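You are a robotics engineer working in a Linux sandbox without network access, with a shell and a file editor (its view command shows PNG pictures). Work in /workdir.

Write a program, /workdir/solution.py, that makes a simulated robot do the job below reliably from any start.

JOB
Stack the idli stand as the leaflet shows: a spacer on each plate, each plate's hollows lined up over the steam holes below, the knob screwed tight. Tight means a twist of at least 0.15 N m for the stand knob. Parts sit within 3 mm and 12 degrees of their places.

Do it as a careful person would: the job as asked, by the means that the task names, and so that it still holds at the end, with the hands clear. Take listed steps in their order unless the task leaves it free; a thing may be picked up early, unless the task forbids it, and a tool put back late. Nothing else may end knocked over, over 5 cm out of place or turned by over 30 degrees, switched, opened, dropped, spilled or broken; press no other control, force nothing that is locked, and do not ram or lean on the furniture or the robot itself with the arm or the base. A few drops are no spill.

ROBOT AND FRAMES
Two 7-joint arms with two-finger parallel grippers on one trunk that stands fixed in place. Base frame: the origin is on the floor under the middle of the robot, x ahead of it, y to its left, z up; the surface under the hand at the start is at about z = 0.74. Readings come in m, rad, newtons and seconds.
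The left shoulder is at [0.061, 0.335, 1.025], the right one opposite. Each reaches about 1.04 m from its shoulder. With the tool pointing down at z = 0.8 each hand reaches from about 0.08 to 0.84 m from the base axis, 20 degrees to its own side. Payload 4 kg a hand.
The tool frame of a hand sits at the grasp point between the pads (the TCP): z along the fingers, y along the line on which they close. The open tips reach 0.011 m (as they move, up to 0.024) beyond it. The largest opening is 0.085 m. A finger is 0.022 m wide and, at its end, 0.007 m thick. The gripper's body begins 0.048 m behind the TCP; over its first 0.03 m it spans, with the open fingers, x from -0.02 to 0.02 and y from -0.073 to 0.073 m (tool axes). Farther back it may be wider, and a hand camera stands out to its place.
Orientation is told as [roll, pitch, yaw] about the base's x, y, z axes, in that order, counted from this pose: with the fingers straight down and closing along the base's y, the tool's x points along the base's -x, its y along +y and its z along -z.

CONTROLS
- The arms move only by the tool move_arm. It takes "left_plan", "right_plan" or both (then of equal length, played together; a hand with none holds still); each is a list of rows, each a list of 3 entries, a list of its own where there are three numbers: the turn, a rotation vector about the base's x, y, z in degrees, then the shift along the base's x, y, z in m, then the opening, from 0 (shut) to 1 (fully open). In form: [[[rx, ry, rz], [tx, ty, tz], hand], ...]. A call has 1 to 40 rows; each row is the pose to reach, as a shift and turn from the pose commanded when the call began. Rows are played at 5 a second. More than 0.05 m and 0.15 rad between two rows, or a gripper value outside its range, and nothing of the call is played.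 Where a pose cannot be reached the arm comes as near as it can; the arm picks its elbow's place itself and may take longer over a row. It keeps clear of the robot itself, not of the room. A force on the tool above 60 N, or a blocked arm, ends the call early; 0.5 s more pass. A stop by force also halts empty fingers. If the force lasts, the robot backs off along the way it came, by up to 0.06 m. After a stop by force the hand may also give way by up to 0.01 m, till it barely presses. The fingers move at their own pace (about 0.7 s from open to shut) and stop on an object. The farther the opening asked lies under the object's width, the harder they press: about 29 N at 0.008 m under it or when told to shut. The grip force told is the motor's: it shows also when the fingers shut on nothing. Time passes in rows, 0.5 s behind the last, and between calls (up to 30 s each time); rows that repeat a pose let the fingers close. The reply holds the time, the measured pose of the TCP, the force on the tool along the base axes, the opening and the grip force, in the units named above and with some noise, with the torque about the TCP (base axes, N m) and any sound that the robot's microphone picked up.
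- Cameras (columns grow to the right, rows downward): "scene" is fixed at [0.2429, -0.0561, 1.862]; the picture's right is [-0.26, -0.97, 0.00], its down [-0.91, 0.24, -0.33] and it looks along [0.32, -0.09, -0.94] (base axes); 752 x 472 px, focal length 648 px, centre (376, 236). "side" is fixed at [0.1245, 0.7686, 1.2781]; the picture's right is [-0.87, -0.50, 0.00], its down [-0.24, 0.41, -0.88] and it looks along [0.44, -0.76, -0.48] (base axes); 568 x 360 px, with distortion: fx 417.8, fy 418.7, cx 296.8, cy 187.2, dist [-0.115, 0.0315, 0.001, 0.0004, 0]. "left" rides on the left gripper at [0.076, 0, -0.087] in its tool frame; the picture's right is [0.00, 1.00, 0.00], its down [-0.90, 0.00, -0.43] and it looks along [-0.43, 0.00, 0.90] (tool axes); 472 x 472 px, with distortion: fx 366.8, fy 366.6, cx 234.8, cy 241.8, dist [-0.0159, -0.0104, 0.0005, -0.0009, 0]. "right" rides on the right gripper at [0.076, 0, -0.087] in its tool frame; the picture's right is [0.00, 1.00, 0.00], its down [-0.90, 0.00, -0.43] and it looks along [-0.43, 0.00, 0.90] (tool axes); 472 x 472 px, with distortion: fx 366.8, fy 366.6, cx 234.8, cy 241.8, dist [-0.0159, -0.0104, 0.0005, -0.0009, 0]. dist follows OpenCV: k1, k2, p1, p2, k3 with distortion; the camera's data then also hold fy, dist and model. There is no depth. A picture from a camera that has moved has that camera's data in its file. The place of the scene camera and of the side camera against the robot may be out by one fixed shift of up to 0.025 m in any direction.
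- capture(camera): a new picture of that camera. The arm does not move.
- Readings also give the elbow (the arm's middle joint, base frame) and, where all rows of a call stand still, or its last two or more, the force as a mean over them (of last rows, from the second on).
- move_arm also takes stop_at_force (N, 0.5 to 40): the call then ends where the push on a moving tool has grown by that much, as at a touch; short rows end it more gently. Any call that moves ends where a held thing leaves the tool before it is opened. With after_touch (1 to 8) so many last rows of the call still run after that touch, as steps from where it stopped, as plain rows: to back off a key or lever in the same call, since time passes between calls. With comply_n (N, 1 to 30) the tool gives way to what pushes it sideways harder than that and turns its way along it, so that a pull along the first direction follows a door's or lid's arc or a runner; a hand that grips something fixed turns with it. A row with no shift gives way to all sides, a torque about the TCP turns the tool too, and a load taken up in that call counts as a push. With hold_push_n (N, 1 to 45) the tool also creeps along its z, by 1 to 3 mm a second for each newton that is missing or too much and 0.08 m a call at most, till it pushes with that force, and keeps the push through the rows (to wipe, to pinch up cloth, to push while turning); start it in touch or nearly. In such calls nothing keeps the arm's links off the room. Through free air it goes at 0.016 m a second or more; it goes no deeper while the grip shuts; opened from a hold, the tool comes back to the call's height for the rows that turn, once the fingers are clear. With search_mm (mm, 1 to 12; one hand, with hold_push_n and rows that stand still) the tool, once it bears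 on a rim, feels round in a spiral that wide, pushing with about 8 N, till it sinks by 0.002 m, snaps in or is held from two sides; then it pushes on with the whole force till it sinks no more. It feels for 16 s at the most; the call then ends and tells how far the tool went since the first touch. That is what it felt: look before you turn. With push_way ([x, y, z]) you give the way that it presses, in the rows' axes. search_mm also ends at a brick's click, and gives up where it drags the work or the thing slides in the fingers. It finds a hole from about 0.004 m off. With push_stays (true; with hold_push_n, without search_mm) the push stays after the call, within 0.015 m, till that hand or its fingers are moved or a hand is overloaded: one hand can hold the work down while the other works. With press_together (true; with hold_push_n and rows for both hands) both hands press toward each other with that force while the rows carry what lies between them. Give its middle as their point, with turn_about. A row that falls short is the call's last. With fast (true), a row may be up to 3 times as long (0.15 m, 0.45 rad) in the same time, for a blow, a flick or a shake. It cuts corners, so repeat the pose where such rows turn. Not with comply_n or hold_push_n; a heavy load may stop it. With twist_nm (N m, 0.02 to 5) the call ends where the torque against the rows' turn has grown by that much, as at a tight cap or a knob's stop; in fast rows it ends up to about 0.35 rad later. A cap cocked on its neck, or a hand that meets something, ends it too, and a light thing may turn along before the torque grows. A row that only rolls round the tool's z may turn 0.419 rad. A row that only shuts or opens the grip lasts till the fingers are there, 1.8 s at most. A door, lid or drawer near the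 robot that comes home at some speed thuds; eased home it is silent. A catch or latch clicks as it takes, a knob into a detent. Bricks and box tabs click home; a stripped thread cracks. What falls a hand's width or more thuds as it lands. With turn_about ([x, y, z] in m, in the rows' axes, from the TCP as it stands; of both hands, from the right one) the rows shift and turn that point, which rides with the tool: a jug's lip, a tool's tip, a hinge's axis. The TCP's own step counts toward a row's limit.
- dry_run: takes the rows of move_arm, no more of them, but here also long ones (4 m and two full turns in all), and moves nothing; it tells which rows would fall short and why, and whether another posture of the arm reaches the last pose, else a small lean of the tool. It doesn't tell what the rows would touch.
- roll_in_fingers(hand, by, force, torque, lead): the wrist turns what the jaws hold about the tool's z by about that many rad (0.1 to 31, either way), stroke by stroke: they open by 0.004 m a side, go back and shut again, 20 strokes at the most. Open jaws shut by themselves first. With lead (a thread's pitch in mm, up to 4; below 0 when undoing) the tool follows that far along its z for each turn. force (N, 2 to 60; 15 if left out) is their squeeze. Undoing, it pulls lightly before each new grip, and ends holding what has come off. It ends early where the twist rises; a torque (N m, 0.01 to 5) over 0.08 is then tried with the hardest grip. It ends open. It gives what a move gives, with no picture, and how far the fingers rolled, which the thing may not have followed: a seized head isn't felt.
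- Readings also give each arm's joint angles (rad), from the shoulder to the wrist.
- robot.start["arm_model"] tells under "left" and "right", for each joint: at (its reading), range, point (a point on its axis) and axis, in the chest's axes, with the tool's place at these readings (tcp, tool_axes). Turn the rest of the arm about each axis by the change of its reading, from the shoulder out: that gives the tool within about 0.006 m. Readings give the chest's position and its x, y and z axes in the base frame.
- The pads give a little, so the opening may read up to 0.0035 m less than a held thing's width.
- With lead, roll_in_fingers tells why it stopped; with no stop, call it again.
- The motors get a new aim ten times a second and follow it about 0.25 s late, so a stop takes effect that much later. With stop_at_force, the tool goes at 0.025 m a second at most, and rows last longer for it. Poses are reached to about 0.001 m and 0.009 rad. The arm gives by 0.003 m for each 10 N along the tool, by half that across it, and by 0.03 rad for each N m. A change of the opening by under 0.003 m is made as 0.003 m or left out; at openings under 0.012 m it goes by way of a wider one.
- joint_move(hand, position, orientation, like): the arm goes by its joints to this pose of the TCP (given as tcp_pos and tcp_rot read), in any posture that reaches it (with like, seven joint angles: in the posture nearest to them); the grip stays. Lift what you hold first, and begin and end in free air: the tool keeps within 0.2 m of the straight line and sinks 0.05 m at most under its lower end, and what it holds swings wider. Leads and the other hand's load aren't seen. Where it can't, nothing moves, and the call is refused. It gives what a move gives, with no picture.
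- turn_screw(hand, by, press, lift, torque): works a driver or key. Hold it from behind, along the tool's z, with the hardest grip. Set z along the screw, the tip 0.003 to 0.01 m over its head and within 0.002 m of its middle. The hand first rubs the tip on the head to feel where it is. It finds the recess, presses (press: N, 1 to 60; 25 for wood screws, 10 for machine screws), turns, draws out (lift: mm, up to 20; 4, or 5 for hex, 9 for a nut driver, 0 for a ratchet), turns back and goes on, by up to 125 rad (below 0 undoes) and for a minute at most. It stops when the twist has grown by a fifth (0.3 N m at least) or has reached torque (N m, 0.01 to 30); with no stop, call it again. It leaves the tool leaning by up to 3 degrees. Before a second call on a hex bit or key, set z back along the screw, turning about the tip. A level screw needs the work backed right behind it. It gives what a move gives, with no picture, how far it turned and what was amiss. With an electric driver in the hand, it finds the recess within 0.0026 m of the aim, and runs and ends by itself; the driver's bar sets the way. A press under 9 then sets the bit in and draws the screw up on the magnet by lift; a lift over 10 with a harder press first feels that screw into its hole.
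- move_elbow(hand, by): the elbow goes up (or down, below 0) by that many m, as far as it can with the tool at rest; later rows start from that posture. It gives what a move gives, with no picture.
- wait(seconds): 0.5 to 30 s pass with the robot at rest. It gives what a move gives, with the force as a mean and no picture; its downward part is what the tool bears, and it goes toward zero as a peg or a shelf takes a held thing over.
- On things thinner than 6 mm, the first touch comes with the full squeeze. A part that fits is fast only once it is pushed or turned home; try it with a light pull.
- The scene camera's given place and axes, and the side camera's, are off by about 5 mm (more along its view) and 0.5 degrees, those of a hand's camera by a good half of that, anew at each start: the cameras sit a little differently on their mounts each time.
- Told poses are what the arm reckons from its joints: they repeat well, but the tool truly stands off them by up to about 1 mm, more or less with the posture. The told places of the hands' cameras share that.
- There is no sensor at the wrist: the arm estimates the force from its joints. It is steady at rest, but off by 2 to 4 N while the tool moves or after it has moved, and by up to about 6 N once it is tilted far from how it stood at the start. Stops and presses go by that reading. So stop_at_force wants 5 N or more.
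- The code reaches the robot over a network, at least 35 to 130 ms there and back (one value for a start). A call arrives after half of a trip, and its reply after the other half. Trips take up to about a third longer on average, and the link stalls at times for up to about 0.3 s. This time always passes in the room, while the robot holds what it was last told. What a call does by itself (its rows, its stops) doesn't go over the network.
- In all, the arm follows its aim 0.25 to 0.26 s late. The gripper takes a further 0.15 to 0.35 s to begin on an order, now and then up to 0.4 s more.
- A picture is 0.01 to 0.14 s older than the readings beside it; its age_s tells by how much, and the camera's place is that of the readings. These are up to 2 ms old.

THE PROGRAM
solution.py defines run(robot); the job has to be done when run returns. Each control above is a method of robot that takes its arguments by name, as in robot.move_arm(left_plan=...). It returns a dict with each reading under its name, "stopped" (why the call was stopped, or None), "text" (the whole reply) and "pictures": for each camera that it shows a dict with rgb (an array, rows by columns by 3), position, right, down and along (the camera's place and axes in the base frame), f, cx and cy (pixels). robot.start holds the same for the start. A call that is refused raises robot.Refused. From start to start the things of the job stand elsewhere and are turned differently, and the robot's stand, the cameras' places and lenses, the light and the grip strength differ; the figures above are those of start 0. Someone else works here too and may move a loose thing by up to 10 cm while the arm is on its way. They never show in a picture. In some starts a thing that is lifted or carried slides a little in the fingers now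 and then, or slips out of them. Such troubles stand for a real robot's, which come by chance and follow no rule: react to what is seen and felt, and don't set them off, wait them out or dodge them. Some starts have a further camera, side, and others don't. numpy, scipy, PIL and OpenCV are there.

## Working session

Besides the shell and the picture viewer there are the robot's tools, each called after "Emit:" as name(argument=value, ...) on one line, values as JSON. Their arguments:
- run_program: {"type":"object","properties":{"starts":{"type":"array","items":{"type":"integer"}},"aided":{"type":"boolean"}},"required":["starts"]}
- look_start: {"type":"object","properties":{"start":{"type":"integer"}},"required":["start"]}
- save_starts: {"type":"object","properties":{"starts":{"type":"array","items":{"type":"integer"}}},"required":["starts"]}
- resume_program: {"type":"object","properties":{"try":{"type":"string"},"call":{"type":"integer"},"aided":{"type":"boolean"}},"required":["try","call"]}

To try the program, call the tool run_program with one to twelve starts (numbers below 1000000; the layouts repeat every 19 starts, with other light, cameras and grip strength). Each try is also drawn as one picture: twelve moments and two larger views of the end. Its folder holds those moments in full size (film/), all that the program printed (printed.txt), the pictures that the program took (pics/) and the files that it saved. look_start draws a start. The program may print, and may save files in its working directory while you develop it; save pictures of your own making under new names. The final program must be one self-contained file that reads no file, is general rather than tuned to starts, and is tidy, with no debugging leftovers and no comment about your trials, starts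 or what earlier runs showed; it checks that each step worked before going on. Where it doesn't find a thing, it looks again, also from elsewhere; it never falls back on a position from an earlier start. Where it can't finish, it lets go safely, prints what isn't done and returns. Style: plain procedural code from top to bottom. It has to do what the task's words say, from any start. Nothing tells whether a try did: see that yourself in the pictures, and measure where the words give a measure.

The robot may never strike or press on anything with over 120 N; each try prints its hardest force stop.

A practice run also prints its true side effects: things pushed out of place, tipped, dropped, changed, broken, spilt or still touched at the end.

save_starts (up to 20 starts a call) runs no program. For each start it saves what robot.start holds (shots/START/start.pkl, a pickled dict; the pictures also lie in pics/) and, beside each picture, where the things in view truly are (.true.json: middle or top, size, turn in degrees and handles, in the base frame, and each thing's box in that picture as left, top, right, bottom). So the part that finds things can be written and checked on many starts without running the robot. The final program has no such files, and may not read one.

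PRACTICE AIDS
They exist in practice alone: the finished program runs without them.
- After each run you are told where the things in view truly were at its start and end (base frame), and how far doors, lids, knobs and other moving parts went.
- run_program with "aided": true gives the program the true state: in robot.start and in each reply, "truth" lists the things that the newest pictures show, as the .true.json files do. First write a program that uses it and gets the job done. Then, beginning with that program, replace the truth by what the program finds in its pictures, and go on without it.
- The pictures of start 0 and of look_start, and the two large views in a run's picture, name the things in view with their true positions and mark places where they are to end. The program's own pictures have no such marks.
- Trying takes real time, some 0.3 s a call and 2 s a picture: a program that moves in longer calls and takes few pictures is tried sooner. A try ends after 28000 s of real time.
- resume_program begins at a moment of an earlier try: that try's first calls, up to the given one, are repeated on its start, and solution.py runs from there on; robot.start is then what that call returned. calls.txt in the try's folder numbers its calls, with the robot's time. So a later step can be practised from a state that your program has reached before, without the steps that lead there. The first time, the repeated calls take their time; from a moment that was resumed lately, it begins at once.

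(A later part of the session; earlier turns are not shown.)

Emit:
run_program(starts=[95,96,97,98,99,100,101,102,103,104], aided=true)

```text
start 95: the program ran to its end; ended at 848 s after 446 calls; force stops 0; side effects: none; picture: runs/026_start95/film.png
truly, at the start (base frame, m): idli stand base middle [0.679, -0.045, 0.824], turned 95.0 degrees; idli plate middle [0.71, 0.148, 0.754], turned 94.0 degrees; plate spacer middle [0.539, -0.175, 0.748], turned 108.0 degrees; idli plate middle [0.7, -0.25, 0.754], turned 65.0 degrees; plate spacer middle [0.575, 0.027, 0.748], turned -140.0 degrees; idli plate middle [0.684, 0.379, 0.754], turned 5.0 degrees; plate spacer middle [0.532, -0.283, 0.748], turned 133.0 degrees; idli plate middle [0.596, -0.445, 0.754], turned 119.0 degrees; plate spacer middle [0.456, -0.057, 0.748], turned -15.0 degrees; stand knob middle [0.509, 0.081, 0.755], turned -61.0 degrees
truly, at the end (base frame, m): idli stand base middle [0.68, -0.044, 0.824], turned 84.0 degrees; idli plate middle [0.681, -0.044, 0.77], turned 83.0 degrees; plate spacer middle [0.681, -0.045, 0.792], turned 65.0 degrees; idli plate middle [0.681, -0.044, 0.802], turned 37.0 degrees; plate spacer middle [0.681, -0.045, 0.888], turned -153.0 degrees; idli plate middle [0.681, -0.044, 0.866], turned -53.0 degrees; plate spacer middle [0.681, -0.044, 0.856], turned 90.0 degrees; idli plate middle [0.681, -0.044, 0.834], turned 82.0 degrees; plate spacer middle [0.68, -0.045, 0.824], turned 33.0 degrees; stand knob middle [0.68, -0.044, 0.911], turned -56.0 degrees
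 [-0.9, -1.4, 6.2] 0.12
[546] free 360 [-0.6, 1.3, 4.6] -0.04
[558] free 450 [1.0, -2.1, 5.7] -0.2
[570] free 540 [-1.0, -1.3, 4.6] 0.12
[581] free 630 [2.3, 0.5, 5.8] -0.0
[593] free 720 [-0.2, -0.9, 5.0] -0.02
[605] free 810 [0.8, 0.3, 5.0] 0.03
[616] free 900 [0.8, 1.1, 3.8] -0.04
[628] free 990 [-0.4, -1.6, 6.5] 0.03
[640] free 1080 [-1.5, 0.6, 5.5] 0.11
[651] free 1170 [0.3, -3.3, 6.4] 0.02
[663] free 1260 [0.1, -1.4, 3.7] -0.13
[675] free 1350 [0.8, 0.0, 5.3] -0.04
[687] free 1440 [1.2, -0.7, 3.8] -0.07
[698] free 1530 [-1.5, -1.4, 4.7] 0.09
[710] free 1620 [0.8, -1.1, 6.9] -0.06
[722] free 1710 [1.5, -0.9, 5.8] -0.05
[734] free 1800 [-1.3, -1.0, 3.1] 0.08
[745] free 1890 [1.0, -1.9, 3.3] 0.03
[748] knob 1890 ([0.681, -0.046, 0.912], -88.0) ([0.681, -0.046], 93.0) rel 179.0 [92.0, 47.0, 92.0, -42.0]
[761] step 1905 [-3.2, -3.3, 14.1] 0.03 0.9059 None
[762] step 1920 [-0.5, -3.8, 14.7] -0.0 0.9056 None
[764] step 1935 [-2.8, -3.6, 14.2] 0.07 0.9055 None
[765] step 1950 [-1.6, -1.1, 14.8] -0.07 0.9054 None
[766] step 1965 [-1.3, -1.8, 15.1] -0.04 0.9053 None
[768] step 1980 [-1.3, -2.6, 16.1] -0.05 0.9052 None
[771] knob 1980 ([0.682, -0.045, 0.912], -178.0) ([0.682, -0.045], 93.0) rel 89.0 [92.0, 47.0, 92.0, -42.0]
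[784] step 1995 [-0.4, -2.4, 15.6] -0.06 0.9051 None
[785] step 2010 [-2.0, -2.9, 15.6] -0.04 0.905 None
[786] step 2025 [-2.8, -2.6, 13.4] -0.1 0.9049 None
[788] step 2040 [0.4, -3.0, 15.9] -0.01 0.9048 None
[789] step 2055 [-1.5, -3.1, 15.2] 0.07 0.9048 None
[790] step 2070 [-2.3, -2.3, 14.3] -0.13 0.9048 None
[794] knob 2070 ([0.682, -0.044, 0.912], 92.0) ([0.682, -0.044], 93.0) rel 359.0 [92.0, 47.0, 92.0, -43.0]
[806] step 2085 [-2.0, -1.5, 13.9] -0.0 0.9044 None
[808] step 2100 [-1.5, -2.2, 13.8] 0.02 0.9042 None
[809] step 2115 [0.0, -2.4, 11.9] 0.11 0.9041 -0.0
[811] step 2130 [-2.1, -4.2, 14.7] 0.25 0.9041 0.1
[812] step 2145 [-2.2, -1.0, 14.4] -0.02 0.904 0.4
[814] step 2160 [-3.2, -1.4, 14.2] 0.11 0.9042 None
[818] knob 2160 ([0.682, -0.044, 0.911], 2.0) ([0.682, -0.044], 92.0) rel 270.0 [92.0, 46.0, 92.0, -43.0]
[830] step 2175 [-4.3, -3.8, 16.0] 0.11 0.9045 0.2
[832] step 2190 [-1.3, -2.5, 13.5] 0.28 0.9043 0.6
[834] step 2205 [-1.9, -2.0, 14.4] 0.17 0.904 0.9
[835] step 2220 [1.4, -2.1, 11.6] 0.27 0.9026 1.2
[837] step 2235 [-0.3, -2.5, 14.8] 0.23 0.9021 8.5
[844] knob 2235 ([0.68, -0.044, 0.911], -56.0) ([0.68, -0.044], 84.0) rel 220.0 [83.0, 37.0, 82.0, -53.0]
Done: the stand is stacked and the knob tightened with 0.22 N m.

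start 96: the program ran to its end; ended at 784 s after 384 calls; force stops 0; side effects: none; picture: runs/026_start96/film.png
truly, at the start (base frame, m): idli stand base middle [0.638, -0.058, 0.824], turned 8.0 degrees; idli plate middle [0.62, 0.147, 0.754], turned 92.0 degrees; plate spacer middle [0.372, -0.176, 0.748], turned 5.0 degrees; idli plate middle [0.656, -0.268, 0.754], turned 180.0 degrees; plate spacer middle [0.473, -0.073, 0.748], turned 101.0 degrees; idli plate middle [0.528, 0.44, 0.754], turned 138.0 degrees; plate spacer middle [0.478, 0.082, 0.748], turned -150.0 degrees; idli plate middle [0.434, -0.391, 0.754], turned 89.0 degrees; plate spacer middle [0.459, 0.126, 0.748], turned -60.0 degrees; stand knob middle [0.478, -0.179, 0.755], turned 40.0 degrees; idli stand leaflet middle [0.876, -0.132, 0.873], turned -86.0 degrees
truly, at the end (base frame, m): idli stand base middle [0.642, -0.056, 0.824], turned -6.0 degrees; idli plate middle [0.642, -0.056, 0.77], turned 77.0 degrees; plate spacer middle [0.642, -0.056, 0.888], turned 49.0 degrees; idli plate middle [0.642, -0.055, 0.802], turned -148.0 degrees; plate spacer middle [0.642, -0.056, 0.792], turned 116.0 degrees; idli plate middle [0.642, -0.056, 0.866], turned 121.0 degrees; plate spacer middle [0.642, -0.055, 0.824], turned 105.0 degrees; idli plate middle [0.642, -0.056, 0.834], turned 76.0 degrees; plate spacer middle [0.642, -0.056, 0.856], turned -15.0 degrees; stand knob middle [0.642, -0.056, 0.911], turned -58.0 degrees; idli stand leaflet middle [0.876, -0.132, 0.873], turned -86.0 degrees
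6.4 11 (0.7-0.1j)
[469] see knob ((1+0.5j), 0.0)
[471] see knob ((0.8+0.5j), 0.0)
[476] picked knob 0.0001 0.0312 41.1 ((0.5-0.1j), 7.7, 'tilt', 0, 'yaw', 279)
[476] low leg [-0.027, -0.099, -0.159] [-0.145 -0.11  -0.16  26.923  0.   ]
[478] watch (0.1-0j) True
[484] peck 0j 2.6 ((0.3+0.3j), 6.7, 'tilt', 0, 'yaw', 279)
[490] peck (2.6+0j) 0.4 
[496] peck 0j 5.0 ((0.8+0.4j), 7.1, 'tilt', 0, 'yaw', 279)
[502] strokes ('right', array([  0.6407,  -0.0561,   0.9118, -45.    ,   0.    ]), 270) 1.1813762842031466
[513] stand (0.6409-0.0557j) 46.4 9 (0.9+0.3j)
[537] idle [-0.13 -0.17 -0.17 -0.06 -0.06 -0.04 -0.13 -0.25 -0.06 -0.2  -0.27 -0.16  0.03 -0.09] -0.12571428571428572
[559] free 270 [-0.8, 0.0, 4.4] 0.1
[581] free 540 [0.3, 1.6, 3.3] 0.1
[605] free 810 [1.2, 1.0, 2.2] 0.02
[627] free 1080 [-2.6, -0.6, 3.6] 0.01
[651] free 1350 [-0.6, 0.3, 3.1] 0.01
[675] free 1620 [-0.9, 0.8, 3.8] 0.07
[698] free 1890 [-0.5, 0.8, 3.3] 0.09
[701] knob 1890 ([0.641, -0.056, 0.912], -79.0) ([0.641, -0.056], 7.0) rel 274.0 [90.0, -135.0, 90.0, 135.0]
[719] step 1905 [-3.1, 0.1, 15.6] 0.01 0.9051 None
[720] step 1920 [-3.1, -0.8, 15.9] -0.0 0.905 None
[722] step 1935 [-3.2, 1.0, 15.2] -0.14 0.9049 None
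[723] step 1950 [-3.6, 0.8, 15.9] 0.12 0.9049 None
[724] step 1965 [-1.6, -1.0, 16.1] -0.07 0.9049 None
[726] step 1980 [-1.9, -0.6, 13.9] -0.12 0.9048 None
[727] step 1995 [-2.4, -0.4, 14.2] 0.03 0.9048 None
[729] step 2010 [-2.5, 0.2, 13.7] 0.03 0.9047 None
[730] step 2025 [-2.4, 0.7, 13.8] 0.14 0.9046 0.0
[732] step 2040 [-2.4, 0.2, 14.5] 0.16 0.9045 0.1
[733] step 2055 [-1.6, 0.9, 15.1] 0.01 0.9045 0.1
[735] step 2070 [-1.9, 0.3, 14.9] -0.05 0.9044 None
[736] step 2085 [-3.1, -0.6, 15.6] 0.08 0.9043 None
[738] step 2100 [-2.7, -0.5, 14.5] 0.16 0.9042 0.1
[739] step 2115 [-2.2, -1.3, 15.5] -0.02 0.9042 0.1
[741] step 2130 [-3.8, -0.7, 16.2] 0.25 0.9041 0.3
[742] step 2145 [-3.4, -1.4, 14.9] 0.07 0.9041 0.6
[744] step 2160 [-1.4, -0.5, 14.8] 0.15 0.904 0.9
[748] knob 2160 ([0.641, -0.056, 0.911], 11.0) ([0.641, -0.056], 6.0) rel 5.0 [90.0, -135.0, 89.0, 134.0]
[766] step 2175 [-3.9, -1.8, 16.0] 0.13 0.9047 0.0
[768] step 2190 [-4.6, -1.0, 16.1] 0.03 0.9049 0.3
[769] step 2205 [-2.0, 0.0, 16.5] 0.43 0.9047 0.5
[771] step 2220 [-3.8, 0.4, 15.9] 0.4 0.9039 1.3
[772] step 2235 [0.4, 1.2, 14.6] 0.37 0.904 12.7
[778] knob 2235 ([0.642, -0.056, 0.911], -58.0) ([0.642, -0.056], -6.0) rel 308.0 [77.0, -148.0, 76.0, 121.0]
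Done: the stand is stacked and the knob tightened with 0.40 N m.

start 97: the program ran to its end; ended at 749 s after 375 calls; force stops 0; side effects: none; picture: runs/026_start97/film.png
truly, at the start (base frame, m): idli stand base middle [0.663, -0.085, 0.824], turned 91.0 degrees; idli plate middle [0.712, 0.129, 0.754], turned 91.0 degrees; plate spacer middle [0.509, -0.002, 0.748], turned -18.0 degrees; idli plate middle [0.719, -0.316, 0.754], turned 57.0 degrees; plate spacer middle [0.467, -0.298, 0.748], turned 177.0 degrees; idli plate middle [0.547, 0.255, 0.754], turned 123.0 degrees; plate spacer middle [0.547, -0.187, 0.748], turned 156.0 degrees; idli plate middle [0.551, -0.438, 0.754], turned 93.0 degrees; plate spacer middle [0.511, 0.069, 0.748], turned 75.0 degrees; stand knob middle [0.488, -0.11, 0.755], turned 132.0 degrees
truly, at the end (base frame, m): idli stand base middle [0.664, -0.085, 0.824], turned 75.0 degrees; idli plate middle [0.664, -0.086, 0.77], turned 76.0 degrees; plate spacer middle [0.664, -0.085, 0.824], turned -6.0 degrees; idli plate middle [0.663, -0.086, 0.802], turned 31.0 degrees; plate spacer middle [0.663, -0.086, 0.888], turned 130.0 degrees; idli plate middle [0.663, -0.086, 0.866], turned 119.0 degrees; plate spacer middle [0.664, -0.086, 0.792], turned 110.0 degrees; idli plate middle [0.663, -0.086, 0.834], turned 74.0 degrees; plate spacer middle [0.664, -0.086, 0.856], turned 122.0 degrees; stand knob middle [0.664, -0.085, 0.911], turned 132.0 degrees
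.5j), 0.0)
[435] see knob ((-0.6-0.1j), 0.0)
[440] picked knob -0.0002 0.0316 29.6 ((-0.6+0.3j), 6.6, 'tilt', 0, 'yaw', 192)
[440] low leg [-0.043, -0.115, -0.175] [ -0.171  -0.022  -0.16  -58.462   0.   ]
[442] watch 0j True
[450] move fell short right [ 0.662 -0.087  0.904  0.    15.   ] [0.0001 0.0005 0.008 ] []
[450] peck 0j 5.0 ((0.4+0.2j), 6.6, 'tilt', 0, 'yaw', 192)
[465] strokes ('right', array([  0.6622,  -0.0867,   0.9124, -45.    ,   0.    ]), 270) 1.4385374459413611
[476] stand (0.6629-0.0868j) 45.9 11 (-0.1-0.8j)
[500] idle [0.28 0.21 0.22 0.2  0.18 0.01 0.28 0.1  0.16 0.14 0.15 0.17 0.13 0.18] 0.17214285714285713
[522] free 270 [3.9, 1.3, 1.3] -0.0
[544] free 540 [1.6, -0.3, 2.9] -0.1
[568] free 810 [1.6, 1.5, 4.1] 0.02
[590] free 1080 [2.3, -0.4, 3.0] -0.02
[614] free 1350 [0.0, -0.3, 1.8] 0.08
[638] free 1620 [2.3, -0.7, 2.7] -0.14
[660] free 1890 [0.0, -0.9, 3.6] 0.08
[663] knob 1890 ([0.664, -0.086, 0.912], 103.0) ([0.664, -0.086], 90.0) rel 13.0 [91.0, 46.0, 90.0, 135.0]
[682] step 1905 [-2.1, -0.2, 16.7] -0.04 0.9059 None
[683] step 1920 [-3.0, 0.0, 16.3] -0.1 0.9058 None
[685] step 1935 [-2.0, 0.7, 17.1] -0.05 0.9057 None
[686] step 1950 [-3.5, -0.5, 17.1] 0.04 0.9055 None
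[688] step 1965 [-1.0, 0.7, 17.7] -0.01 0.9054 None
[689] step 1980 [0.1, 1.5, 16.9] 0.07 0.9053 None
[690] step 1995 [2.5, 0.5, 14.1] 0.09 0.9052 0.1
[692] step 2010 [1.4, 0.0, 16.6] 0.19 0.9051 0.1
[693] step 2025 [0.7, 0.2, 15.2] 0.02 0.905 0.1
[695] step 2040 [0.9, 0.6, 15.8] 0.07 0.9049 None
[696] step 2055 [0.1, -0.8, 15.3] 0.01 0.9048 None
[698] step 2070 [0.6, 0.3, 16.6] 0.08 0.9046 None
[699] step 2085 [-0.8, -0.5, 15.4] -0.04 0.9046 None
[700] step 2100 [-1.9, -0.9, 16.4] 0.02 0.9044 None
[702] step 2115 [-1.4, -1.1, 14.8] -0.01 0.9044 None
[703] step 2130 [-0.7, 0.0, 15.8] 0.17 0.9043 0.4
[705] step 2145 [1.4, 0.5, 14.6] -0.0 0.9041 0.6
[706] step 2160 [-1.2, -1.8, 14.4] 0.08 0.9041 None
[712] knob 2160 ([0.662, -0.085, 0.911], -166.0) ([0.662, -0.085], 90.0) rel 104.0 [90.0, 45.0, 89.0, 134.0]
[729] step 2175 [-2.6, -1.2, 15.6] 0.16 0.9048 0.1
[731] step 2190 [-1.6, 0.0, 13.8] 0.08 0.9046 0.3
[732] step 2205 [-1.2, 0.7, 14.3] 0.19 0.9041 1.3
[734] step 2220 [-0.4, 0.3, 12.3] 0.29 0.9029 2.2
[735] step 2235 [2.1, 1.8, 9.4] 0.26 0.9012 4.2
[737] step 2250 [3.1, 1.6, 7.5] 0.39 0.9003 14.4
[742] knob 2250 ([0.664, -0.085, 0.911], 132.0) ([0.664, -0.085], 75.0) rel 57.0 [76.0, 31.0, 74.0, 119.0]
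Done: the stand is stacked and the knob tightened with 0.31 N m.

start 98: the program ran to its end; ended at 725 s after 365 calls; force stops 0; side effects: none; picture: runs/026_start98/film.png
truly, at the start (base frame, m): idli stand base middle [0.495, -0.038, 0.824], turned 91.0 degrees; idli plate middle [0.535, 0.148, 0.754], turned 88.0 degrees; plate spacer middle [0.357, -0.119, 0.748], turned -52.0 degrees; idli plate middle [0.55, -0.25, 0.754], turned 65.0 degrees; plate spacer middle [0.297, -0.279, 0.748], turned -135.0 degrees; idli plate middle [0.418, 0.41, 0.754], turned 59.0 degrees; plate spacer middle [0.369, -0.173, 0.748], turned 0.0 degrees; idli plate middle [0.471, -0.463, 0.754], turned 116.0 degrees; plate spacer middle [0.639, -0.085, 0.748], turned 13.0 degrees; stand knob middle [0.328, 0.014, 0.755], turned -134.0 degrees; idli stand leaflet middle [0.815, -0.051, 0.873], turned -98.0 degrees
truly, at the end (base frame, m): idli stand base middle [0.495, -0.041, 0.824], turned 84.0 degrees; idli plate middle [0.495, -0.041, 0.77], turned 81.0 degrees; plate spacer middle [0.496, -0.041, 0.792], turned -63.0 degrees; idli plate middle [0.496, -0.041, 0.802], turned 34.0 degrees; plate spacer middle [0.496, -0.041, 0.856], turned -173.0 degrees; idli plate middle [0.495, -0.041, 0.866], turned 34.0 degrees; plate spacer middle [0.496, -0.041, 0.824], turned -8.0 degrees; idli plate middle [0.495, -0.041, 0.834], turned 169.0 degrees; plate spacer middle [0.495, -0.041, 0.888], turned 34.0 degrees; stand knob middle [0.495, -0.041, 0.911], turned 148.0 degrees
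   -0.0407,    0.9128, -180.    ,    0.    ]))
[423] stand (0.4958-0.0404j) 41.8 10 (-0.2-1.4j)
[427] see knob ((0.5-0.5j), 0.0)
[429] see knob ((0.2-0.7j), 0.0)
[434] picked knob 0.0003 0.0315 23.0 ((0.3-0.5j), 6.0, 'tilt', 0, 'yaw', 16)
[434] low leg [-0.048, -0.111, -0.171] [-0.168  0.054 -0.16  30.     0.   ]
[435] watch (-0.1-0j) True
[443] peck 0j 4.6 ((0.1-0.8j), 5.8, 'tilt', 0, 'yaw', 16)
[450] strokes ('right', array([  0.4958,  -0.0404,   0.9128, -30.    ,   0.    ]), 270) 0.9506146347922944
[460] stand (0.4956-0.0407j) 41.9 12 (-0.4-1.7j)
[484] idle [-0.01 -0.07 -0.01  0.01 -0.05  0.06  0.11  0.08 -0.05  0.08  0.05  0.08  0.09  0.  ] 0.02642857142857143
[506] free 270 [1.0, 2.3, 4.9] 0.01
[528] free 540 [-2.2, -1.6, 6.3] 0.1
[551] free 810 [0.1, -0.1, 4.8] 0.03
[573] free 1080 [-0.2, -1.6, 6.3] 0.12
[597] free 1350 [0.1, -2.6, 6.7] 0.09
[620] free 1620 [1.9, 0.8, 4.7] -0.01
[642] free 1890 [-1.7, 1.6, 7.9] 0.01
[647] knob 1890 ([0.496, -0.041, 0.912], 106.0) ([0.496, -0.041], 90.0) rel 16.0 [88.0, 41.0, 176.0, 41.0]
[662] step 1905 [-1.6, -5.0, 15.1] -0.02 0.9059 None
[663] step 1920 [-0.1, -2.3, 14.5] 0.06 0.9057 None
[665] step 1935 [-1.0, -1.1, 13.2] -0.02 0.9056 None
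[666] step 1950 [-1.3, -1.5, 14.7] 0.0 0.9055 None
[667] step 1965 [0.7, -1.6, 11.7] 0.08 0.9054 None
[669] step 1980 [0.0, -3.1, 14.1] 0.0 0.9052 None
[670] step 1995 [-1.1, 0.0, 14.4] 0.0 0.9052 None
[672] step 2010 [-2.3, -2.0, 13.7] 0.12 0.905 0.0
[673] step 2025 [-0.9, -2.6, 13.6] 0.02 0.905 0.1
[675] step 2040 [-0.5, -0.3, 15.1] 0.11 0.9048 0.1
[676] step 2055 [-2.0, -1.8, 13.6] -0.04 0.9048 None
[678] step 2070 [-0.8, -2.7, 12.2] 0.0 0.9047 None
[679] step 2085 [-0.6, 0.0, 11.7] -0.04 0.9046 None
[680] step 2100 [0.6, -1.0, 11.8] -0.03 0.9045 None
[682] step 2115 [-0.4, -1.1, 13.4] 0.08 0.9045 None
[683] step 2130 [-0.3, -0.1, 13.1] 0.09 0.9045 0.3
[684] step 2145 [-0.5, -1.9, 14.1] 0.06 0.9044 0.6
[686] step 2160 [-1.0, -1.3, 13.9] 0.02 0.9043 None
[691] knob 2160 ([0.496, -0.041, 0.911], -164.0) ([0.496, -0.041], 90.0) rel 106.0 [87.0, 41.0, 175.0, 40.0]
[706] step 2175 [-3.3, -1.1, 16.0] 0.12 0.9052 0.1
[708] step 2190 [-2.5, -2.0, 13.5] 0.23 0.9049 0.4
[710] step 2205 [-1.0, 0.7, 12.7] 0.25 0.9041 1.1
[711] step 2220 [-1.6, -2.4, 10.8] 0.28 0.9019 1.3
[713] step 2235 [0.2, -2.0, 9.1] 0.27 0.901 6.6
[718] knob 2235 ([0.495, -0.041, 0.911], 148.0) ([0.495, -0.041], 84.0) rel 64.0 [81.0, 34.0, 169.0, 34.0]
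Done: the stand is stacked and the knob tightened with 0.27 N m.

start 99: the program ran to its end; ended at 742 s after 371 calls; force stops 0; side effects: none; picture: runs/026_start99/film.png
truly, at the start (base frame, m): idli stand base middle [0.552, -0.045, 0.824], turned 86.0 degrees; idli plate middle [0.617, 0.165, 0.754], turned 102.0 degrees; plate spacer middle [0.46, 0.131, 0.748], turned -90.0 degrees; idli plate middle [0.625, -0.262, 0.754], turned 87.0 degrees; plate spacer middle [0.418, -0.03, 0.748], turned 102.0 degrees; idli plate middle [0.447, 0.305, 0.754], turned 123.0 degrees; plate spacer middle [0.391, 0.145, 0.748], turned 88.0 degrees; idli plate middle [0.434, -0.386, 0.754], turned 96.0 degrees; plate spacer middle [0.452, -0.193, 0.748], turned -115.0 degrees; stand knob middle [0.464, 0.083, 0.755], turned -42.0 degrees
truly, at the end (base frame, m): idli stand base middle [0.554, -0.046, 0.824], turned 77.0 degrees; idli plate middle [0.555, -0.046, 0.802], turned 62.0 degrees; plate spacer middle [0.555, -0.046, 0.856], turned -101.0 degrees; idli plate middle [0.555, -0.046, 0.77], turned 108.0 degrees; plate spacer middle [0.555, -0.046, 0.824], turned 92.0 degrees; idli plate middle [0.555, -0.046, 0.866], turned 151.0 degrees; plate spacer middle [0.555, -0.046, 0.888], turned 108.0 degrees; idli plate middle [0.555, -0.046, 0.834], turned 107.0 degrees; plate spacer middle [0.555, -0.046, 0.792], turned -156.0 degrees; stand knob middle [0.554, -0.046, 0.911], turned -99.0 degrees
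8,   0.0833,   0.7491, 255.    ,  25.    ]), array([  0.5536,  -0.0449,   0.9121, 255.    ,  25.    ]))
[442] stand (0.5541-0.0445j) 72.6 12 (1.1+0.5j)
[445] see knob ((-0.4+1.8j), 0.0)
[447] see knob ((-0.2+1j), 0.0)
[452] picked knob 0.0002 0.0313 32.7 ((1.7-0.2j), 6.6, 'tilt', 2, 'yaw', 62)
[452] low leg [-0.036, -0.108, -0.168] [-0.084  0.119 -0.16   0.     0.   ]
[454] watch (0.1-0.1j) True
[461] peck 0j 4.8 ((1.6-1j), 6.7, 'tilt', 0, 'yaw', 63)
[467] strokes ('left', array([  0.5541,  -0.0445,   0.9121, 255.    ,   0.    ]), 270) 1.0260202018720177
[470] stand (0.5539-0.045j) 72.6 12 (0.9+0j)
[494] idle [ 0.06  0.01 -0.09 -0.12 -0.15 -0.06  0.05 -0.11 -0.06 -0.15 -0.01  0.    0.05 -0.1 ] -0.048571428571428564
[517] free 270 [-1.3, -1.3, 5.4] 0.18
[540] free 540 [-0.4, 0.9, 4.3] -0.08
[564] free 810 [-0.8, 0.3, 4.7] -0.1
[588] free 1080 [-0.8, -0.4, 5.8] 0.05
[612] free 1350 [-1.1, -0.2, 6.3] 0.06
[636] free 1620 [1.3, -0.7, 5.7] 0.19
[660] free 1890 [-1.7, -0.3, 5.3] 0.04
[664] knob 1890 ([0.554, -0.046, 0.912], -131.0) ([0.554, -0.046], 86.0) rel 143.0 [117.0, 72.0, 117.0, 161.0]
[681] step 1905 [-3.5, 1.5, 14.8] 0.05 0.9054 None
[683] step 1920 [-1.4, 1.0, 14.6] -0.15 0.9053 None
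[684] step 1935 [-1.7, 0.5, 13.9] 0.05 0.9053 None
[686] step 1950 [-3.1, 1.9, 15.9] 0.04 0.9052 None
[687] step 1965 [-2.1, 0.3, 15.4] 0.01 0.9051 None
[688] step 1980 [-3.0, 2.5, 16.1] 0.01 0.905 None
[690] step 1995 [-2.2, 0.3, 15.1] 0.07 0.9048 None
[691] step 2010 [-3.0, 1.0, 15.2] 0.03 0.9048 None
[693] step 2025 [-3.6, 1.6, 15.6] 0.08 0.9047 0.1
[694] step 2040 [-1.3, 1.8, 13.7] 0.08 0.9046 0.1
[696] step 2055 [-1.5, 0.0, 13.9] 0.04 0.9045 0.1
[698] step 2070 [-1.8, -0.4, 14.3] 0.18 0.9044 0.1
[699] step 2085 [-1.1, -0.4, 14.1] 0.03 0.9044 0.1
[701] step 2100 [-0.3, -0.3, 15.1] 0.16 0.9043 0.1
[702] step 2115 [-1.6, 1.0, 14.8] 0.1 0.9043 0.2
[704] step 2130 [-1.1, 0.5, 12.9] 0.08 0.9042 0.3
[706] step 2145 [-2.6, 0.0, 13.5] 0.08 0.9041 0.6
[707] step 2160 [-2.0, -0.4, 15.0] 0.2 0.9041 0.8
[711] knob 2160 ([0.554, -0.045, 0.911], -41.0) ([0.554, -0.045], 86.0) rel 233.0 [117.0, 72.0, 116.0, 161.0]
[728] step 2175 [-3.1, 1.1, 14.4] 0.19 0.9047 -0.0
[729] step 2190 [-3.6, 1.0, 15.4] 0.21 0.9051 0.2
[731] step 2205 [-3.1, 2.6, 15.1] 0.29 0.9047 1.2
[733] step 2220 [0.0, -1.2, 14.2] 0.45 0.9045 8.8
[738] knob 2220 ([0.554, -0.046, 0.911], -99.0) ([0.554, -0.046], 77.0) rel 184.0 [108.0, 62.0, 107.0, 151.0]
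Done: the stand is stacked and the knob tightened with 0.32 N m.

start 100: the program ran to its end; ended at 799 s after 406 calls; force stops 0; side effects: none; picture: runs/026_start100/film.png
truly, at the start (base frame, m): idli stand base middle [0.641, -0.041, 0.824], turned 86.0 degrees; idli plate middle [0.692, 0.149, 0.754], turned 99.0 degrees; plate spacer middle [0.498, -0.032, 0.748], turned 121.0 degrees; idli plate middle [0.701, -0.25, 0.754], turned 67.0 degrees; plate spacer middle [0.489, -0.243, 0.748], turned 14.0 degrees; idli plate middle [0.547, 0.305, 0.754], turned 123.0 degrees; plate spacer middle [0.562, 0.126, 0.748], turned -83.0 degrees; idli plate middle [0.579, -0.495, 0.754], turned 2.0 degrees; plate spacer middle [0.547, 0.071, 0.748], turned -169.0 degrees; stand knob middle [0.505, -0.179, 0.755], turned -29.0 degrees
truly, at the end (base frame, m): idli stand base middle [0.65, -0.042, 0.824], turned 79.0 degrees; idli plate middle [0.65, -0.042, 0.77], turned 94.0 degrees; plate spacer middle [0.65, -0.042, 0.856], turned 96.0 degrees; idli plate middle [0.65, -0.043, 0.802], turned 51.0 degrees; plate spacer middle [0.65, -0.042, 0.888], turned -24.0 degrees; idli plate middle [0.65, -0.042, 0.834], turned -174.0 degrees; plate spacer middle [0.65, -0.042, 0.824], turned -62.0 degrees; idli plate middle [0.65, -0.042, 0.866], turned 50.0 degrees; plate spacer middle [0.65, -0.043, 0.792], turned -148.0 degrees; stand knob middle [0.65, -0.042, 0.911], turned -118.0 degrees; idli stand leaflet middle [0.963, -0.124, 0.873], turned -89.0 degrees
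j) 57.6 10 (1.8-0.8j)
[487] see knob ((0.5-0.4j), 0.0)
[488] see knob ((0.1-0.1j), 0.0)
[493] picked knob -0.0001 0.0316 32.2 ((1.1-0.1j), 7.1, 'tilt', 0, 'yaw', 211)
[493] low leg [-0.028, -0.1, -0.16] [-0.13  -0.122 -0.16  26.923  0.   ]
[495] watch None False
[501] peck 0j -1.8 ((0.7+0j), 4.5, 'tilt', 0, 'yaw', 209)
[506] peck (2.6+0j) -2.7 
[511] peck 0j -0.9 ((0.6+0.6j), 4.4, 'tilt', 0, 'yaw', 209)
[517] peck (1.3+2.3j) 1.9 
[522] strokes ('right', array([  0.6498,  -0.0438,   0.9117, -45.    ,   0.    ]), 270) 1.6637878865530187
[533] stand (0.6483-0.0434j) 57.6 12 (0.3-0.4j)
[556] idle [ 0.03  0.02 -0.05  0.   -0.06  0.11  0.19  0.16  0.14  0.03 -0.03  0.04  0.06 -0.04] 0.042857142857142864
[578] free 270 [-0.3, 1.0, 2.0] 0.09
[600] free 540 [-2.9, -1.3, 2.8] -0.08
[624] free 810 [-0.6, 1.4, 4.2] -0.06
[646] free 1080 [-2.9, 1.5, 5.5] 0.12
[669] free 1350 [-1.5, 0.8, 2.8] 0.14
[692] free 1620 [-0.5, -0.7, 3.4] 0.18
[715] free 1890 [0.8, 0.5, 4.3] 0.11
[720] knob 1890 ([0.647, -0.043, 0.912], -151.0) ([0.647, -0.043], 85.0) rel 124.0 [100.0, 57.0, -168.0, 57.0]
[737] step 1905 [-5.0, -2.8, 17.3] -0.05 0.9057 None
[738] step 1920 [-5.0, -2.9, 16.0] -0.01 0.9057 None
[740] step 1935 [-8.4, -3.2, 14.6] -0.01 0.9056 None
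[741] step 1950 [-7.1, -1.5, 14.2] -0.06 0.9055 None
[743] step 1965 [-6.4, -4.2, 15.1] -0.06 0.9052 None
[744] step 1980 [-6.3, -0.8, 16.3] -0.01 0.9051 None
[745] step 1995 [-4.7, -1.8, 17.4] 0.11 0.905 None
[747] step 2010 [-4.3, -2.6, 16.4] 0.11 0.9049 -0.1
[748] step 2025 [-3.3, -0.9, 16.7] -0.1 0.9052 None
[750] step 2040 [-4.4, -2.9, 14.1] -0.11 0.9051 None
[751] step 2055 [-4.3, -0.6, 14.6] 0.04 0.905 None
[752] step 2070 [-2.6, -0.9, 14.3] 0.09 0.9049 -0.1
[754] step 2085 [-3.4, -2.3, 13.6] -0.0 0.9048 None
[755] step 2100 [-2.6, 0.6, 13.4] 0.06 0.9047 None
[756] step 2115 [1.3, 0.2, 16.1] -0.06 0.9047 None
[758] step 2130 [-0.1, -1.0, 13.7] 0.12 0.9046 None
[759] step 2145 [-1.3, 1.0, 13.3] 0.2 0.9046 0.4
[761] step 2160 [-1.4, 0.9, 12.6] 0.09 0.9044 0.5
[764] knob 2160 ([0.648, -0.043, 0.911], -61.0) ([0.648, -0.043], 85.0) rel 214.0 [101.0, 57.0, -168.0, 56.0]
[782] step 2175 [-4.6, -3.1, 16.2] 0.09 0.9042 0.9
[784] step 2190 [-4.0, -2.3, 16.1] 0.32 0.9042 1.1
[785] step 2205 [-1.4, 1.2, 14.5] 0.3 0.904 2.6
[787] step 2220 [1.7, -1.9, 14.3] 0.4 0.9037 5.9
[792] knob 2220 ([0.65, -0.042, 0.911], -118.0) ([0.65, -0.042], 79.0) rel 163.0 [94.0, 51.0, -174.0, 50.0]
Done: the stand is stacked and the knob tightened with 0.34 N m.

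start 101: the program ran to its end; ended at 745 s after 370 calls; force stops 0; side effects: none; picture: runs/026_start101/film.png
truly, at the start (base frame, m): idli stand base middle [0.47, 0.007, 0.824], turned -180.0 degrees; idli plate middle [0.582, 0.199, 0.754], turned 94.0 degrees; plate spacer middle [0.531, 0.388, 0.748], turned 7.0 degrees; idli plate middle [0.55, -0.2, 0.754], turned 65.0 degrees; plate spacer middle [0.585, 0.057, 0.748], turned -117.0 degrees; idli plate middle [0.388, 0.448, 0.754], turned 74.0 degrees; plate spacer middle [0.386, 0.291, 0.748], turned 165.0 degrees; idli plate middle [0.387, -0.358, 0.754], turned 98.0 degrees; plate spacer middle [0.607, -0.395, 0.748], turned -21.0 degrees; stand knob middle [0.328, -0.071, 0.755], turned 127.0 degrees; idli stand leaflet middle [0.816, 0.104, 0.873], turned -95.0 degrees
truly, at the end (base frame, m): idli stand base middle [0.472, 0.007, 0.824], turned 166.0 degrees; idli plate middle [0.472, 0.007, 0.77], turned 51.0 degrees; plate spacer middle [0.472, 0.007, 0.824], turned -39.0 degrees; idli plate middle [0.472, 0.008, 0.802], turned 95.0 degrees; plate spacer middle [0.472, 0.008, 0.888], turned -161.0 degrees; idli plate middle [0.472, 0.008, 0.866], turned 2.0 degrees; plate spacer middle [0.472, 0.007, 0.792], turned 180.0 degrees; idli plate middle [0.472, 0.008, 0.834], turned 47.0 degrees; plate spacer middle [0.472, 0.008, 0.856], turned 24.0 degrees; stand knob middle [0.472, 0.007, 0.911], turned 65.0 degrees
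.6+0.8j)
[446] see knob ((-0.2-1j), 0.0)
[447] see knob ((0.1-0.6j), 0.0)
[452] picked knob -0.0002 0.0315 31.3 ((-0.1+0.4j), 6.4, 'tilt', 0, 'yaw', 127)
[452] low leg [-0.027, -0.095, -0.155] [-0.125 -0.069 -0.16   0.     0.   ]
[454] watch (-0.1+0j) True
[460] peck 0j 2.2 ((-0.2-0.3j), 5.6, 'tilt', 0, 'yaw', 127)
[465] peck (2.6+0j) -0.2 
[471] peck 0j 4.6 ((-0.8+0.9j), 6.0, 'tilt', 0, 'yaw', 127)
[484] strokes ('left', array([  0.4716,   0.0078,   0.9126, 255.    ,   0.    ]), 270) 1.0408685573670793
[487] stand (0.4706+0.0075j) 17.3 9 (0.6+0.5j)
[510] idle [ 0.13  0.02  0.21  0.13  0.05  0.07  0.03  0.16 -0.03  0.11  0.09  0.06  0.06  0.07] 0.08285714285714287
[532] free 270 [0.3, 1.7, 6.1] -0.0
[554] free 540 [-1.7, 0.6, 4.5] -0.1
[577] free 810 [-1.6, 0.7, 8.0] -0.07
[599] free 1080 [-0.1, 2.2, 4.9] -0.04
[621] free 1350 [-1.9, 2.0, 4.3] -0.01
[643] free 1620 [-1.0, 1.3, 6.0] -0.06
[664] free 1890 [-0.5, 2.7, 6.1] -0.11
[667] knob 1890 ([0.471, 0.007, 0.912], 37.0) ([0.471, 0.007], -180.0) rel 217.0 [64.0, 109.0, 62.0, 17.0]
[684] step 1905 [-2.6, 3.8, 13.5] -0.08 0.9063 None
[685] step 1920 [-2.2, 2.3, 16.5] 0.05 0.9061 None
[686] step 1935 [-3.7, 2.5, 16.9] -0.04 0.906 None
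[688] step 1950 [-1.4, 3.4, 16.3] -0.09 0.906 None
[689] step 1965 [0.4, 2.1, 14.2] -0.07 0.9061 None
[690] step 1980 [0.1, 2.7, 16.4] -0.01 0.9061 None
[692] step 1995 [0.3, 3.2, 15.6] -0.01 0.906 None
[693] step 2010 [-1.1, 0.1, 16.1] -0.09 0.9059 None
[694] step 2025 [-2.5, 3.2, 17.4] -0.04 0.9058 None
[696] step 2040 [-2.8, 1.2, 16.0] -0.11 0.9057 None
[697] step 2055 [-2.8, 1.2, 16.5] -0.11 0.9057 None
[698] step 2070 [-3.9, 2.2, 17.5] -0.12 0.9054 None
[700] step 2085 [-3.0, 1.4, 14.4] -0.09 0.9053 None
[701] step 2100 [-0.8, 3.0, 16.0] -0.08 0.9053 None
[702] step 2115 [-2.4, 1.6, 15.7] -0.08 0.9052 None
[704] step 2130 [-2.6, 3.9, 13.7] 0.14 0.9052 None
[705] step 2145 [-3.3, 2.5, 14.4] -0.01 0.9052 0.7
[706] step 2160 [-2.9, 3.9, 14.8] 0.21 0.9051 1.0
[712] knob 2160 ([0.472, 0.007, 0.911], 127.0) ([0.472, 0.007], 180.0) rel 307.0 [64.0, 109.0, 61.0, 16.0]
[728] step 2175 [-1.1, 3.1, 15.9] 0.03 0.9049 0.1
[729] step 2190 [-1.8, 1.7, 17.4] 0.04 0.9049 None
[731] step 2205 [-2.4, 1.9, 16.3] 0.26 0.9049 0.4
[732] step 2220 [-1.6, 2.8, 12.7] 0.12 0.9037 2.3
[734] step 2235 [-1.0, 0.4, 12.4] 0.36 0.9032 13.1
[740] knob 2235 ([0.472, 0.007, 0.911], 65.0) ([0.472, 0.007], 166.0) rel 259.0 [51.0, 95.0, 47.0, 2.0]
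Done: the stand is stacked and the knob tightened with 0.24 N m.

start 102: the program ran to its end; ended at 768 s after 394 calls; force stops 0; side effects: none; picture: runs/026_start102/film.png
truly, at the start (base frame, m): idli stand base middle [0.578, 0.058, 0.824], turned 95.0 degrees; idli plate middle [0.599, 0.254, 0.754], turned 94.0 degrees; plate spacer middle [0.349, 0.013, 0.748], turned 68.0 degrees; idli plate middle [0.569, -0.165, 0.754], turned 74.0 degrees; plate spacer middle [0.343, 0.06, 0.748], turned 173.0 degrees; idli plate middle [0.463, 0.46, 0.754], turned 129.0 degrees; plate spacer middle [0.447, 0.175, 0.748], turned -53.0 degrees; idli plate middle [0.441, -0.442, 0.754], turned -4.0 degrees; plate spacer middle [0.422, -0.169, 0.748], turned 141.0 degrees; stand knob middle [0.476, 0.078, 0.755], turned 90.0 degrees; idli stand leaflet middle [0.867, -0.022, 0.873], turned -87.0 degrees
truly, at the end (base frame, m): idli stand base middle [0.582, 0.059, 0.824], turned 80.0 degrees; idli plate middle [0.582, 0.06, 0.77], turned 78.0 degrees; plate spacer middle [0.582, 0.059, 0.856], turned 111.0 degrees; idli plate middle [0.582, 0.06, 0.802], turned 32.0 degrees; plate spacer middle [0.582, 0.06, 0.888], turned 95.0 degrees; idli plate middle [0.582, 0.06, 0.834], turned 77.0 degrees; plate spacer middle [0.582, 0.06, 0.792], turned -39.0 degrees; idli plate middle [0.582, 0.059, 0.866], turned -62.0 degrees; plate spacer middle [0.582, 0.06, 0.824], turned 93.0 degrees; stand knob middle [0.582, 0.059, 0.911], turned -1.0 degrees; idli stand leaflet middle [0.867, -0.022, 0.873], turned -87.0 degrees
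((0.6-0j), 6.5, 'tilt', 0, 'yaw', 330)
[467] low leg [-0.048, -0.12, -0.18] [-0.152 -0.106 -0.16  30.     0.   ]
[468] watch (0.1+0.1j) True
[475] peck 0j 1.5 ((0.3-0j), 6.2, 'tilt', 0, 'yaw', 330)
[480] peck (2.6+0j) -0.3 
[486] peck 0j 1.3 ((-0.3+0.3j), 6.0, 'tilt', 0, 'yaw', 330)
[491] peck (1.3+2.3j) 2.9 
[497] strokes ('left', array([  0.5827,   0.0595,   0.9123, 255.    ,   0.    ]), 270) 1.015447177027269
[500] stand (0.5821+0.0599j) 44.7 10 (1.1-0.1j)
[523] idle [-0.2  -0.01 -0.04 -0.03 -0.16 -0.19  0.12 -0.13 -0.07  0.   -0.07 -0.14  0.08  0.01] -0.05928571428571429
[545] free 270 [-0.4, -0.1, 5.2] -0.02
[569] free 540 [-1.4, 0.2, 5.5] 0.08
[592] free 810 [-0.7, 0.0, 6.2] -0.13
[615] free 1080 [-2.0, 0.2, 5.7] -0.01
[639] free 1350 [-1.4, 0.3, 7.8] -0.05
[661] free 1620 [-0.7, 1.5, 5.7] 0.06
[684] free 1890 [-0.1, 0.7, 6.0] 0.02
[689] knob 1890 ([0.582, 0.059, 0.912], -23.0) ([0.582, 0.059], 94.0) rel 243.0 [93.0, 48.0, 92.0, -46.0]
[705] step 1905 [0.0, 2.6, 16.2] 0.04 0.9058 None
[706] step 1920 [-1.2, 2.0, 15.6] 0.11 0.9056 0.0
[708] step 1935 [-2.1, 2.3, 17.0] -0.0 0.9055 -0.0
[709] step 1950 [-2.2, 2.1, 16.5] 0.14 0.9054 0.0
[711] step 1965 [-1.0, 1.1, 17.2] -0.07 0.9054 None
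[712] step 1980 [-0.4, 2.1, 17.2] -0.04 0.9053 None
[713] step 1995 [-1.3, 1.7, 15.9] 0.06 0.9052 None
[715] step 2010 [-0.9, 1.7, 15.8] -0.03 0.9053 None
[716] step 2025 [0.0, 1.6, 16.3] -0.04 0.9052 None
[718] step 2040 [-3.1, 1.9, 15.1] 0.24 0.9051 0.0
[719] step 2055 [-1.9, 1.2, 14.6] -0.15 0.905 None
[720] step 2070 [-2.3, 2.0, 15.2] 0.08 0.9049 None
[722] step 2085 [-2.6, 3.2, 15.8] -0.09 0.9048 None
[723] step 2100 [-3.0, 2.3, 15.0] -0.02 0.9045 None
[724] step 2115 [-2.0, 0.6, 15.2] 0.2 0.9044 0.1
[726] step 2130 [-1.6, 1.4, 15.2] -0.02 0.9043 0.2
[728] step 2145 [-1.7, 0.9, 15.2] 0.06 0.9042 None
[729] step 2160 [-1.3, 1.0, 15.4] -0.05 0.9041 None
[732] knob 2160 ([0.583, 0.059, 0.911], 67.0) ([0.583, 0.059], 94.0) rel 333.0 [92.0, 47.0, 91.0, -47.0]
[749] step 2175 [-1.9, 0.6, 16.5] 0.05 0.9047 None
[750] step 2190 [-1.8, -0.1, 15.8] 0.06 0.9046 0.2
[752] step 2205 [-2.1, 0.4, 15.6] 0.36 0.9044 0.3
[753] step 2220 [-0.1, -0.4, 13.4] 0.29 0.9029 0.5
[754] step 2235 [0.1, -0.6, 12.1] 0.32 0.9014 1.5
[756] step 2250 [1.0, -0.4, 11.1] 0.35 0.9 3.1
[757] step 2265 [-0.6, -0.9, 8.1] 0.13 0.8995 14.1
[763] knob 2265 ([0.582, 0.059, 0.911], -1.0) ([0.582, 0.059], 80.0) rel 279.0 [78.0, 32.0, 77.0, -62.0]
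Done: the stand is stacked and the knob tightened with 0.27 N m.

start 103: the program ran to its end; ended at 724 s after 378 calls; force stops 0; side effects: none; picture: runs/026_start103/film.png
truly, at the start (base frame, m): idli stand base middle [0.51, 0.0, 0.824], turned 90.0 degrees; idli plate middle [0.568, 0.242, 0.754], turned 98.0 degrees; plate spacer middle [0.329, 0.072, 0.748], turned 5.0 degrees; idli plate middle [0.55, -0.2, 0.754], turned 65.0 degrees; plate spacer middle [0.358, -0.064, 0.748], turned -16.0 degrees; idli plate middle [0.397, 0.355, 0.754], turned 123.0 degrees; plate spacer middle [0.334, 0.124, 0.748], turned 143.0 degrees; idli plate middle [0.41, -0.36, 0.754], turned 103.0 degrees; plate spacer middle [0.621, -0.014, 0.748], turned 81.0 degrees; stand knob middle [0.352, -0.194, 0.755], turned -37.0 degrees; idli stand leaflet middle [0.809, 0.094, 0.873], turned -85.0 degrees
truly, at the end (base frame, m): idli stand base middle [0.511, -0.003, 0.824], turned 67.0 degrees; idli plate middle [0.511, -0.004, 0.802], turned 86.0 degrees; plate spacer middle [0.511, -0.003, 0.856], turned -48.0 degrees; idli plate middle [0.511, -0.004, 0.77], turned 42.0 degrees; plate spacer middle [0.511, -0.004, 0.792], turned -41.0 degrees; idli plate middle [0.511, -0.004, 0.866], turned 85.0 degrees; plate spacer middle [0.511, -0.004, 0.888], turned 118.0 degrees; idli plate middle [0.511, -0.004, 0.834], turned 41.0 degrees; plate spacer middle [0.511, -0.004, 0.824], turned 27.0 degrees; stand knob middle [0.511, -0.003, 0.911], turned -111.0 degrees; idli stand leaflet middle [0.809, 0.094, 0.873], turned -85.0 degrees
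5114,   -0.0018,    0.9119, -210.    ,   15.    ]))
[438] stand (0.5116-0.0023j) 19.3 11 (0.6-0.3j)
[442] see knob ((0.5-0.7j), 0.0)
[443] see knob ((-0-0.2j), 0.0)
[448] picked knob 0.0003 0.0316 44.3 ((0.7-0.4j), 6.7, 'tilt', 0, 'yaw', 173)
[448] low leg [0.01, -0.062, -0.122] [-0.123 -0.148 -0.16   0.     0.   ]
[450] watch (-0-0.1j) True
[458] peck 0j 4.4 ((0.3-0.4j), 6.4, 'tilt', 0, 'yaw', 173)
[463] strokes ('left', array([  0.5116,  -0.0023,   0.9119, 255.    ,   0.    ]), 270) 0.8500533433867237
[466] stand (0.5111-0.0025j) 19.2 9 (0.1-0.5j)
[490] idle [-0.14 -0.04 -0.16 -0.1  -0.11 -0.19  0.    0.09 -0.01 -0.11 -0.09 -0.2  -0.16 -0.05] -0.09071428571428572
[511] free 270 [2.3, 0.6, 3.4] 0.16
[533] free 540 [0.3, 1.1, 4.3] -0.16
[555] free 810 [0.5, 0.9, 4.8] -0.06
[577] free 1080 [0.6, 0.9, 3.3] 0.12
[599] free 1350 [-1.6, 2.7, 5.5] 0.08
[621] free 1620 [-1.7, 0.0, 3.3] 0.17
[644] free 1890 [-2.4, 2.5, 3.4] 0.13
[649] knob 1890 ([0.511, -0.003, 0.912], -127.0) ([0.511, -0.003], 84.0) rel 149.0 [58.0, 104.0, 58.0, 103.0]
[666] step 1905 [-3.5, 4.2, 19.1] -0.03 0.9055 None
[667] step 1920 [-1.7, 2.6, 18.2] 0.01 0.9054 None
[669] step 1935 [-3.3, 3.8, 16.6] -0.11 0.9052 None
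[670] step 1950 [-2.8, 3.7, 17.4] 0.0 0.9052 None
[671] step 1965 [-5.0, 4.6, 17.3] 0.04 0.9051 None
[673] step 1980 [-2.8, 3.5, 18.3] -0.07 0.9051 None
[674] step 1995 [-3.5, 3.2, 17.3] 0.1 0.905 None
[675] step 2010 [-4.8, 3.0, 17.7] 0.07 0.9049 0.1
[677] step 2025 [-3.9, 3.3, 18.9] 0.15 0.9049 0.2
[678] step 2040 [-2.0, 3.6, 17.8] 0.07 0.9048 0.1
[680] step 2055 [-2.1, 3.2, 18.4] -0.04 0.9047 None
[681] step 2070 [-2.4, 3.2, 18.4] -0.02 0.9048 None
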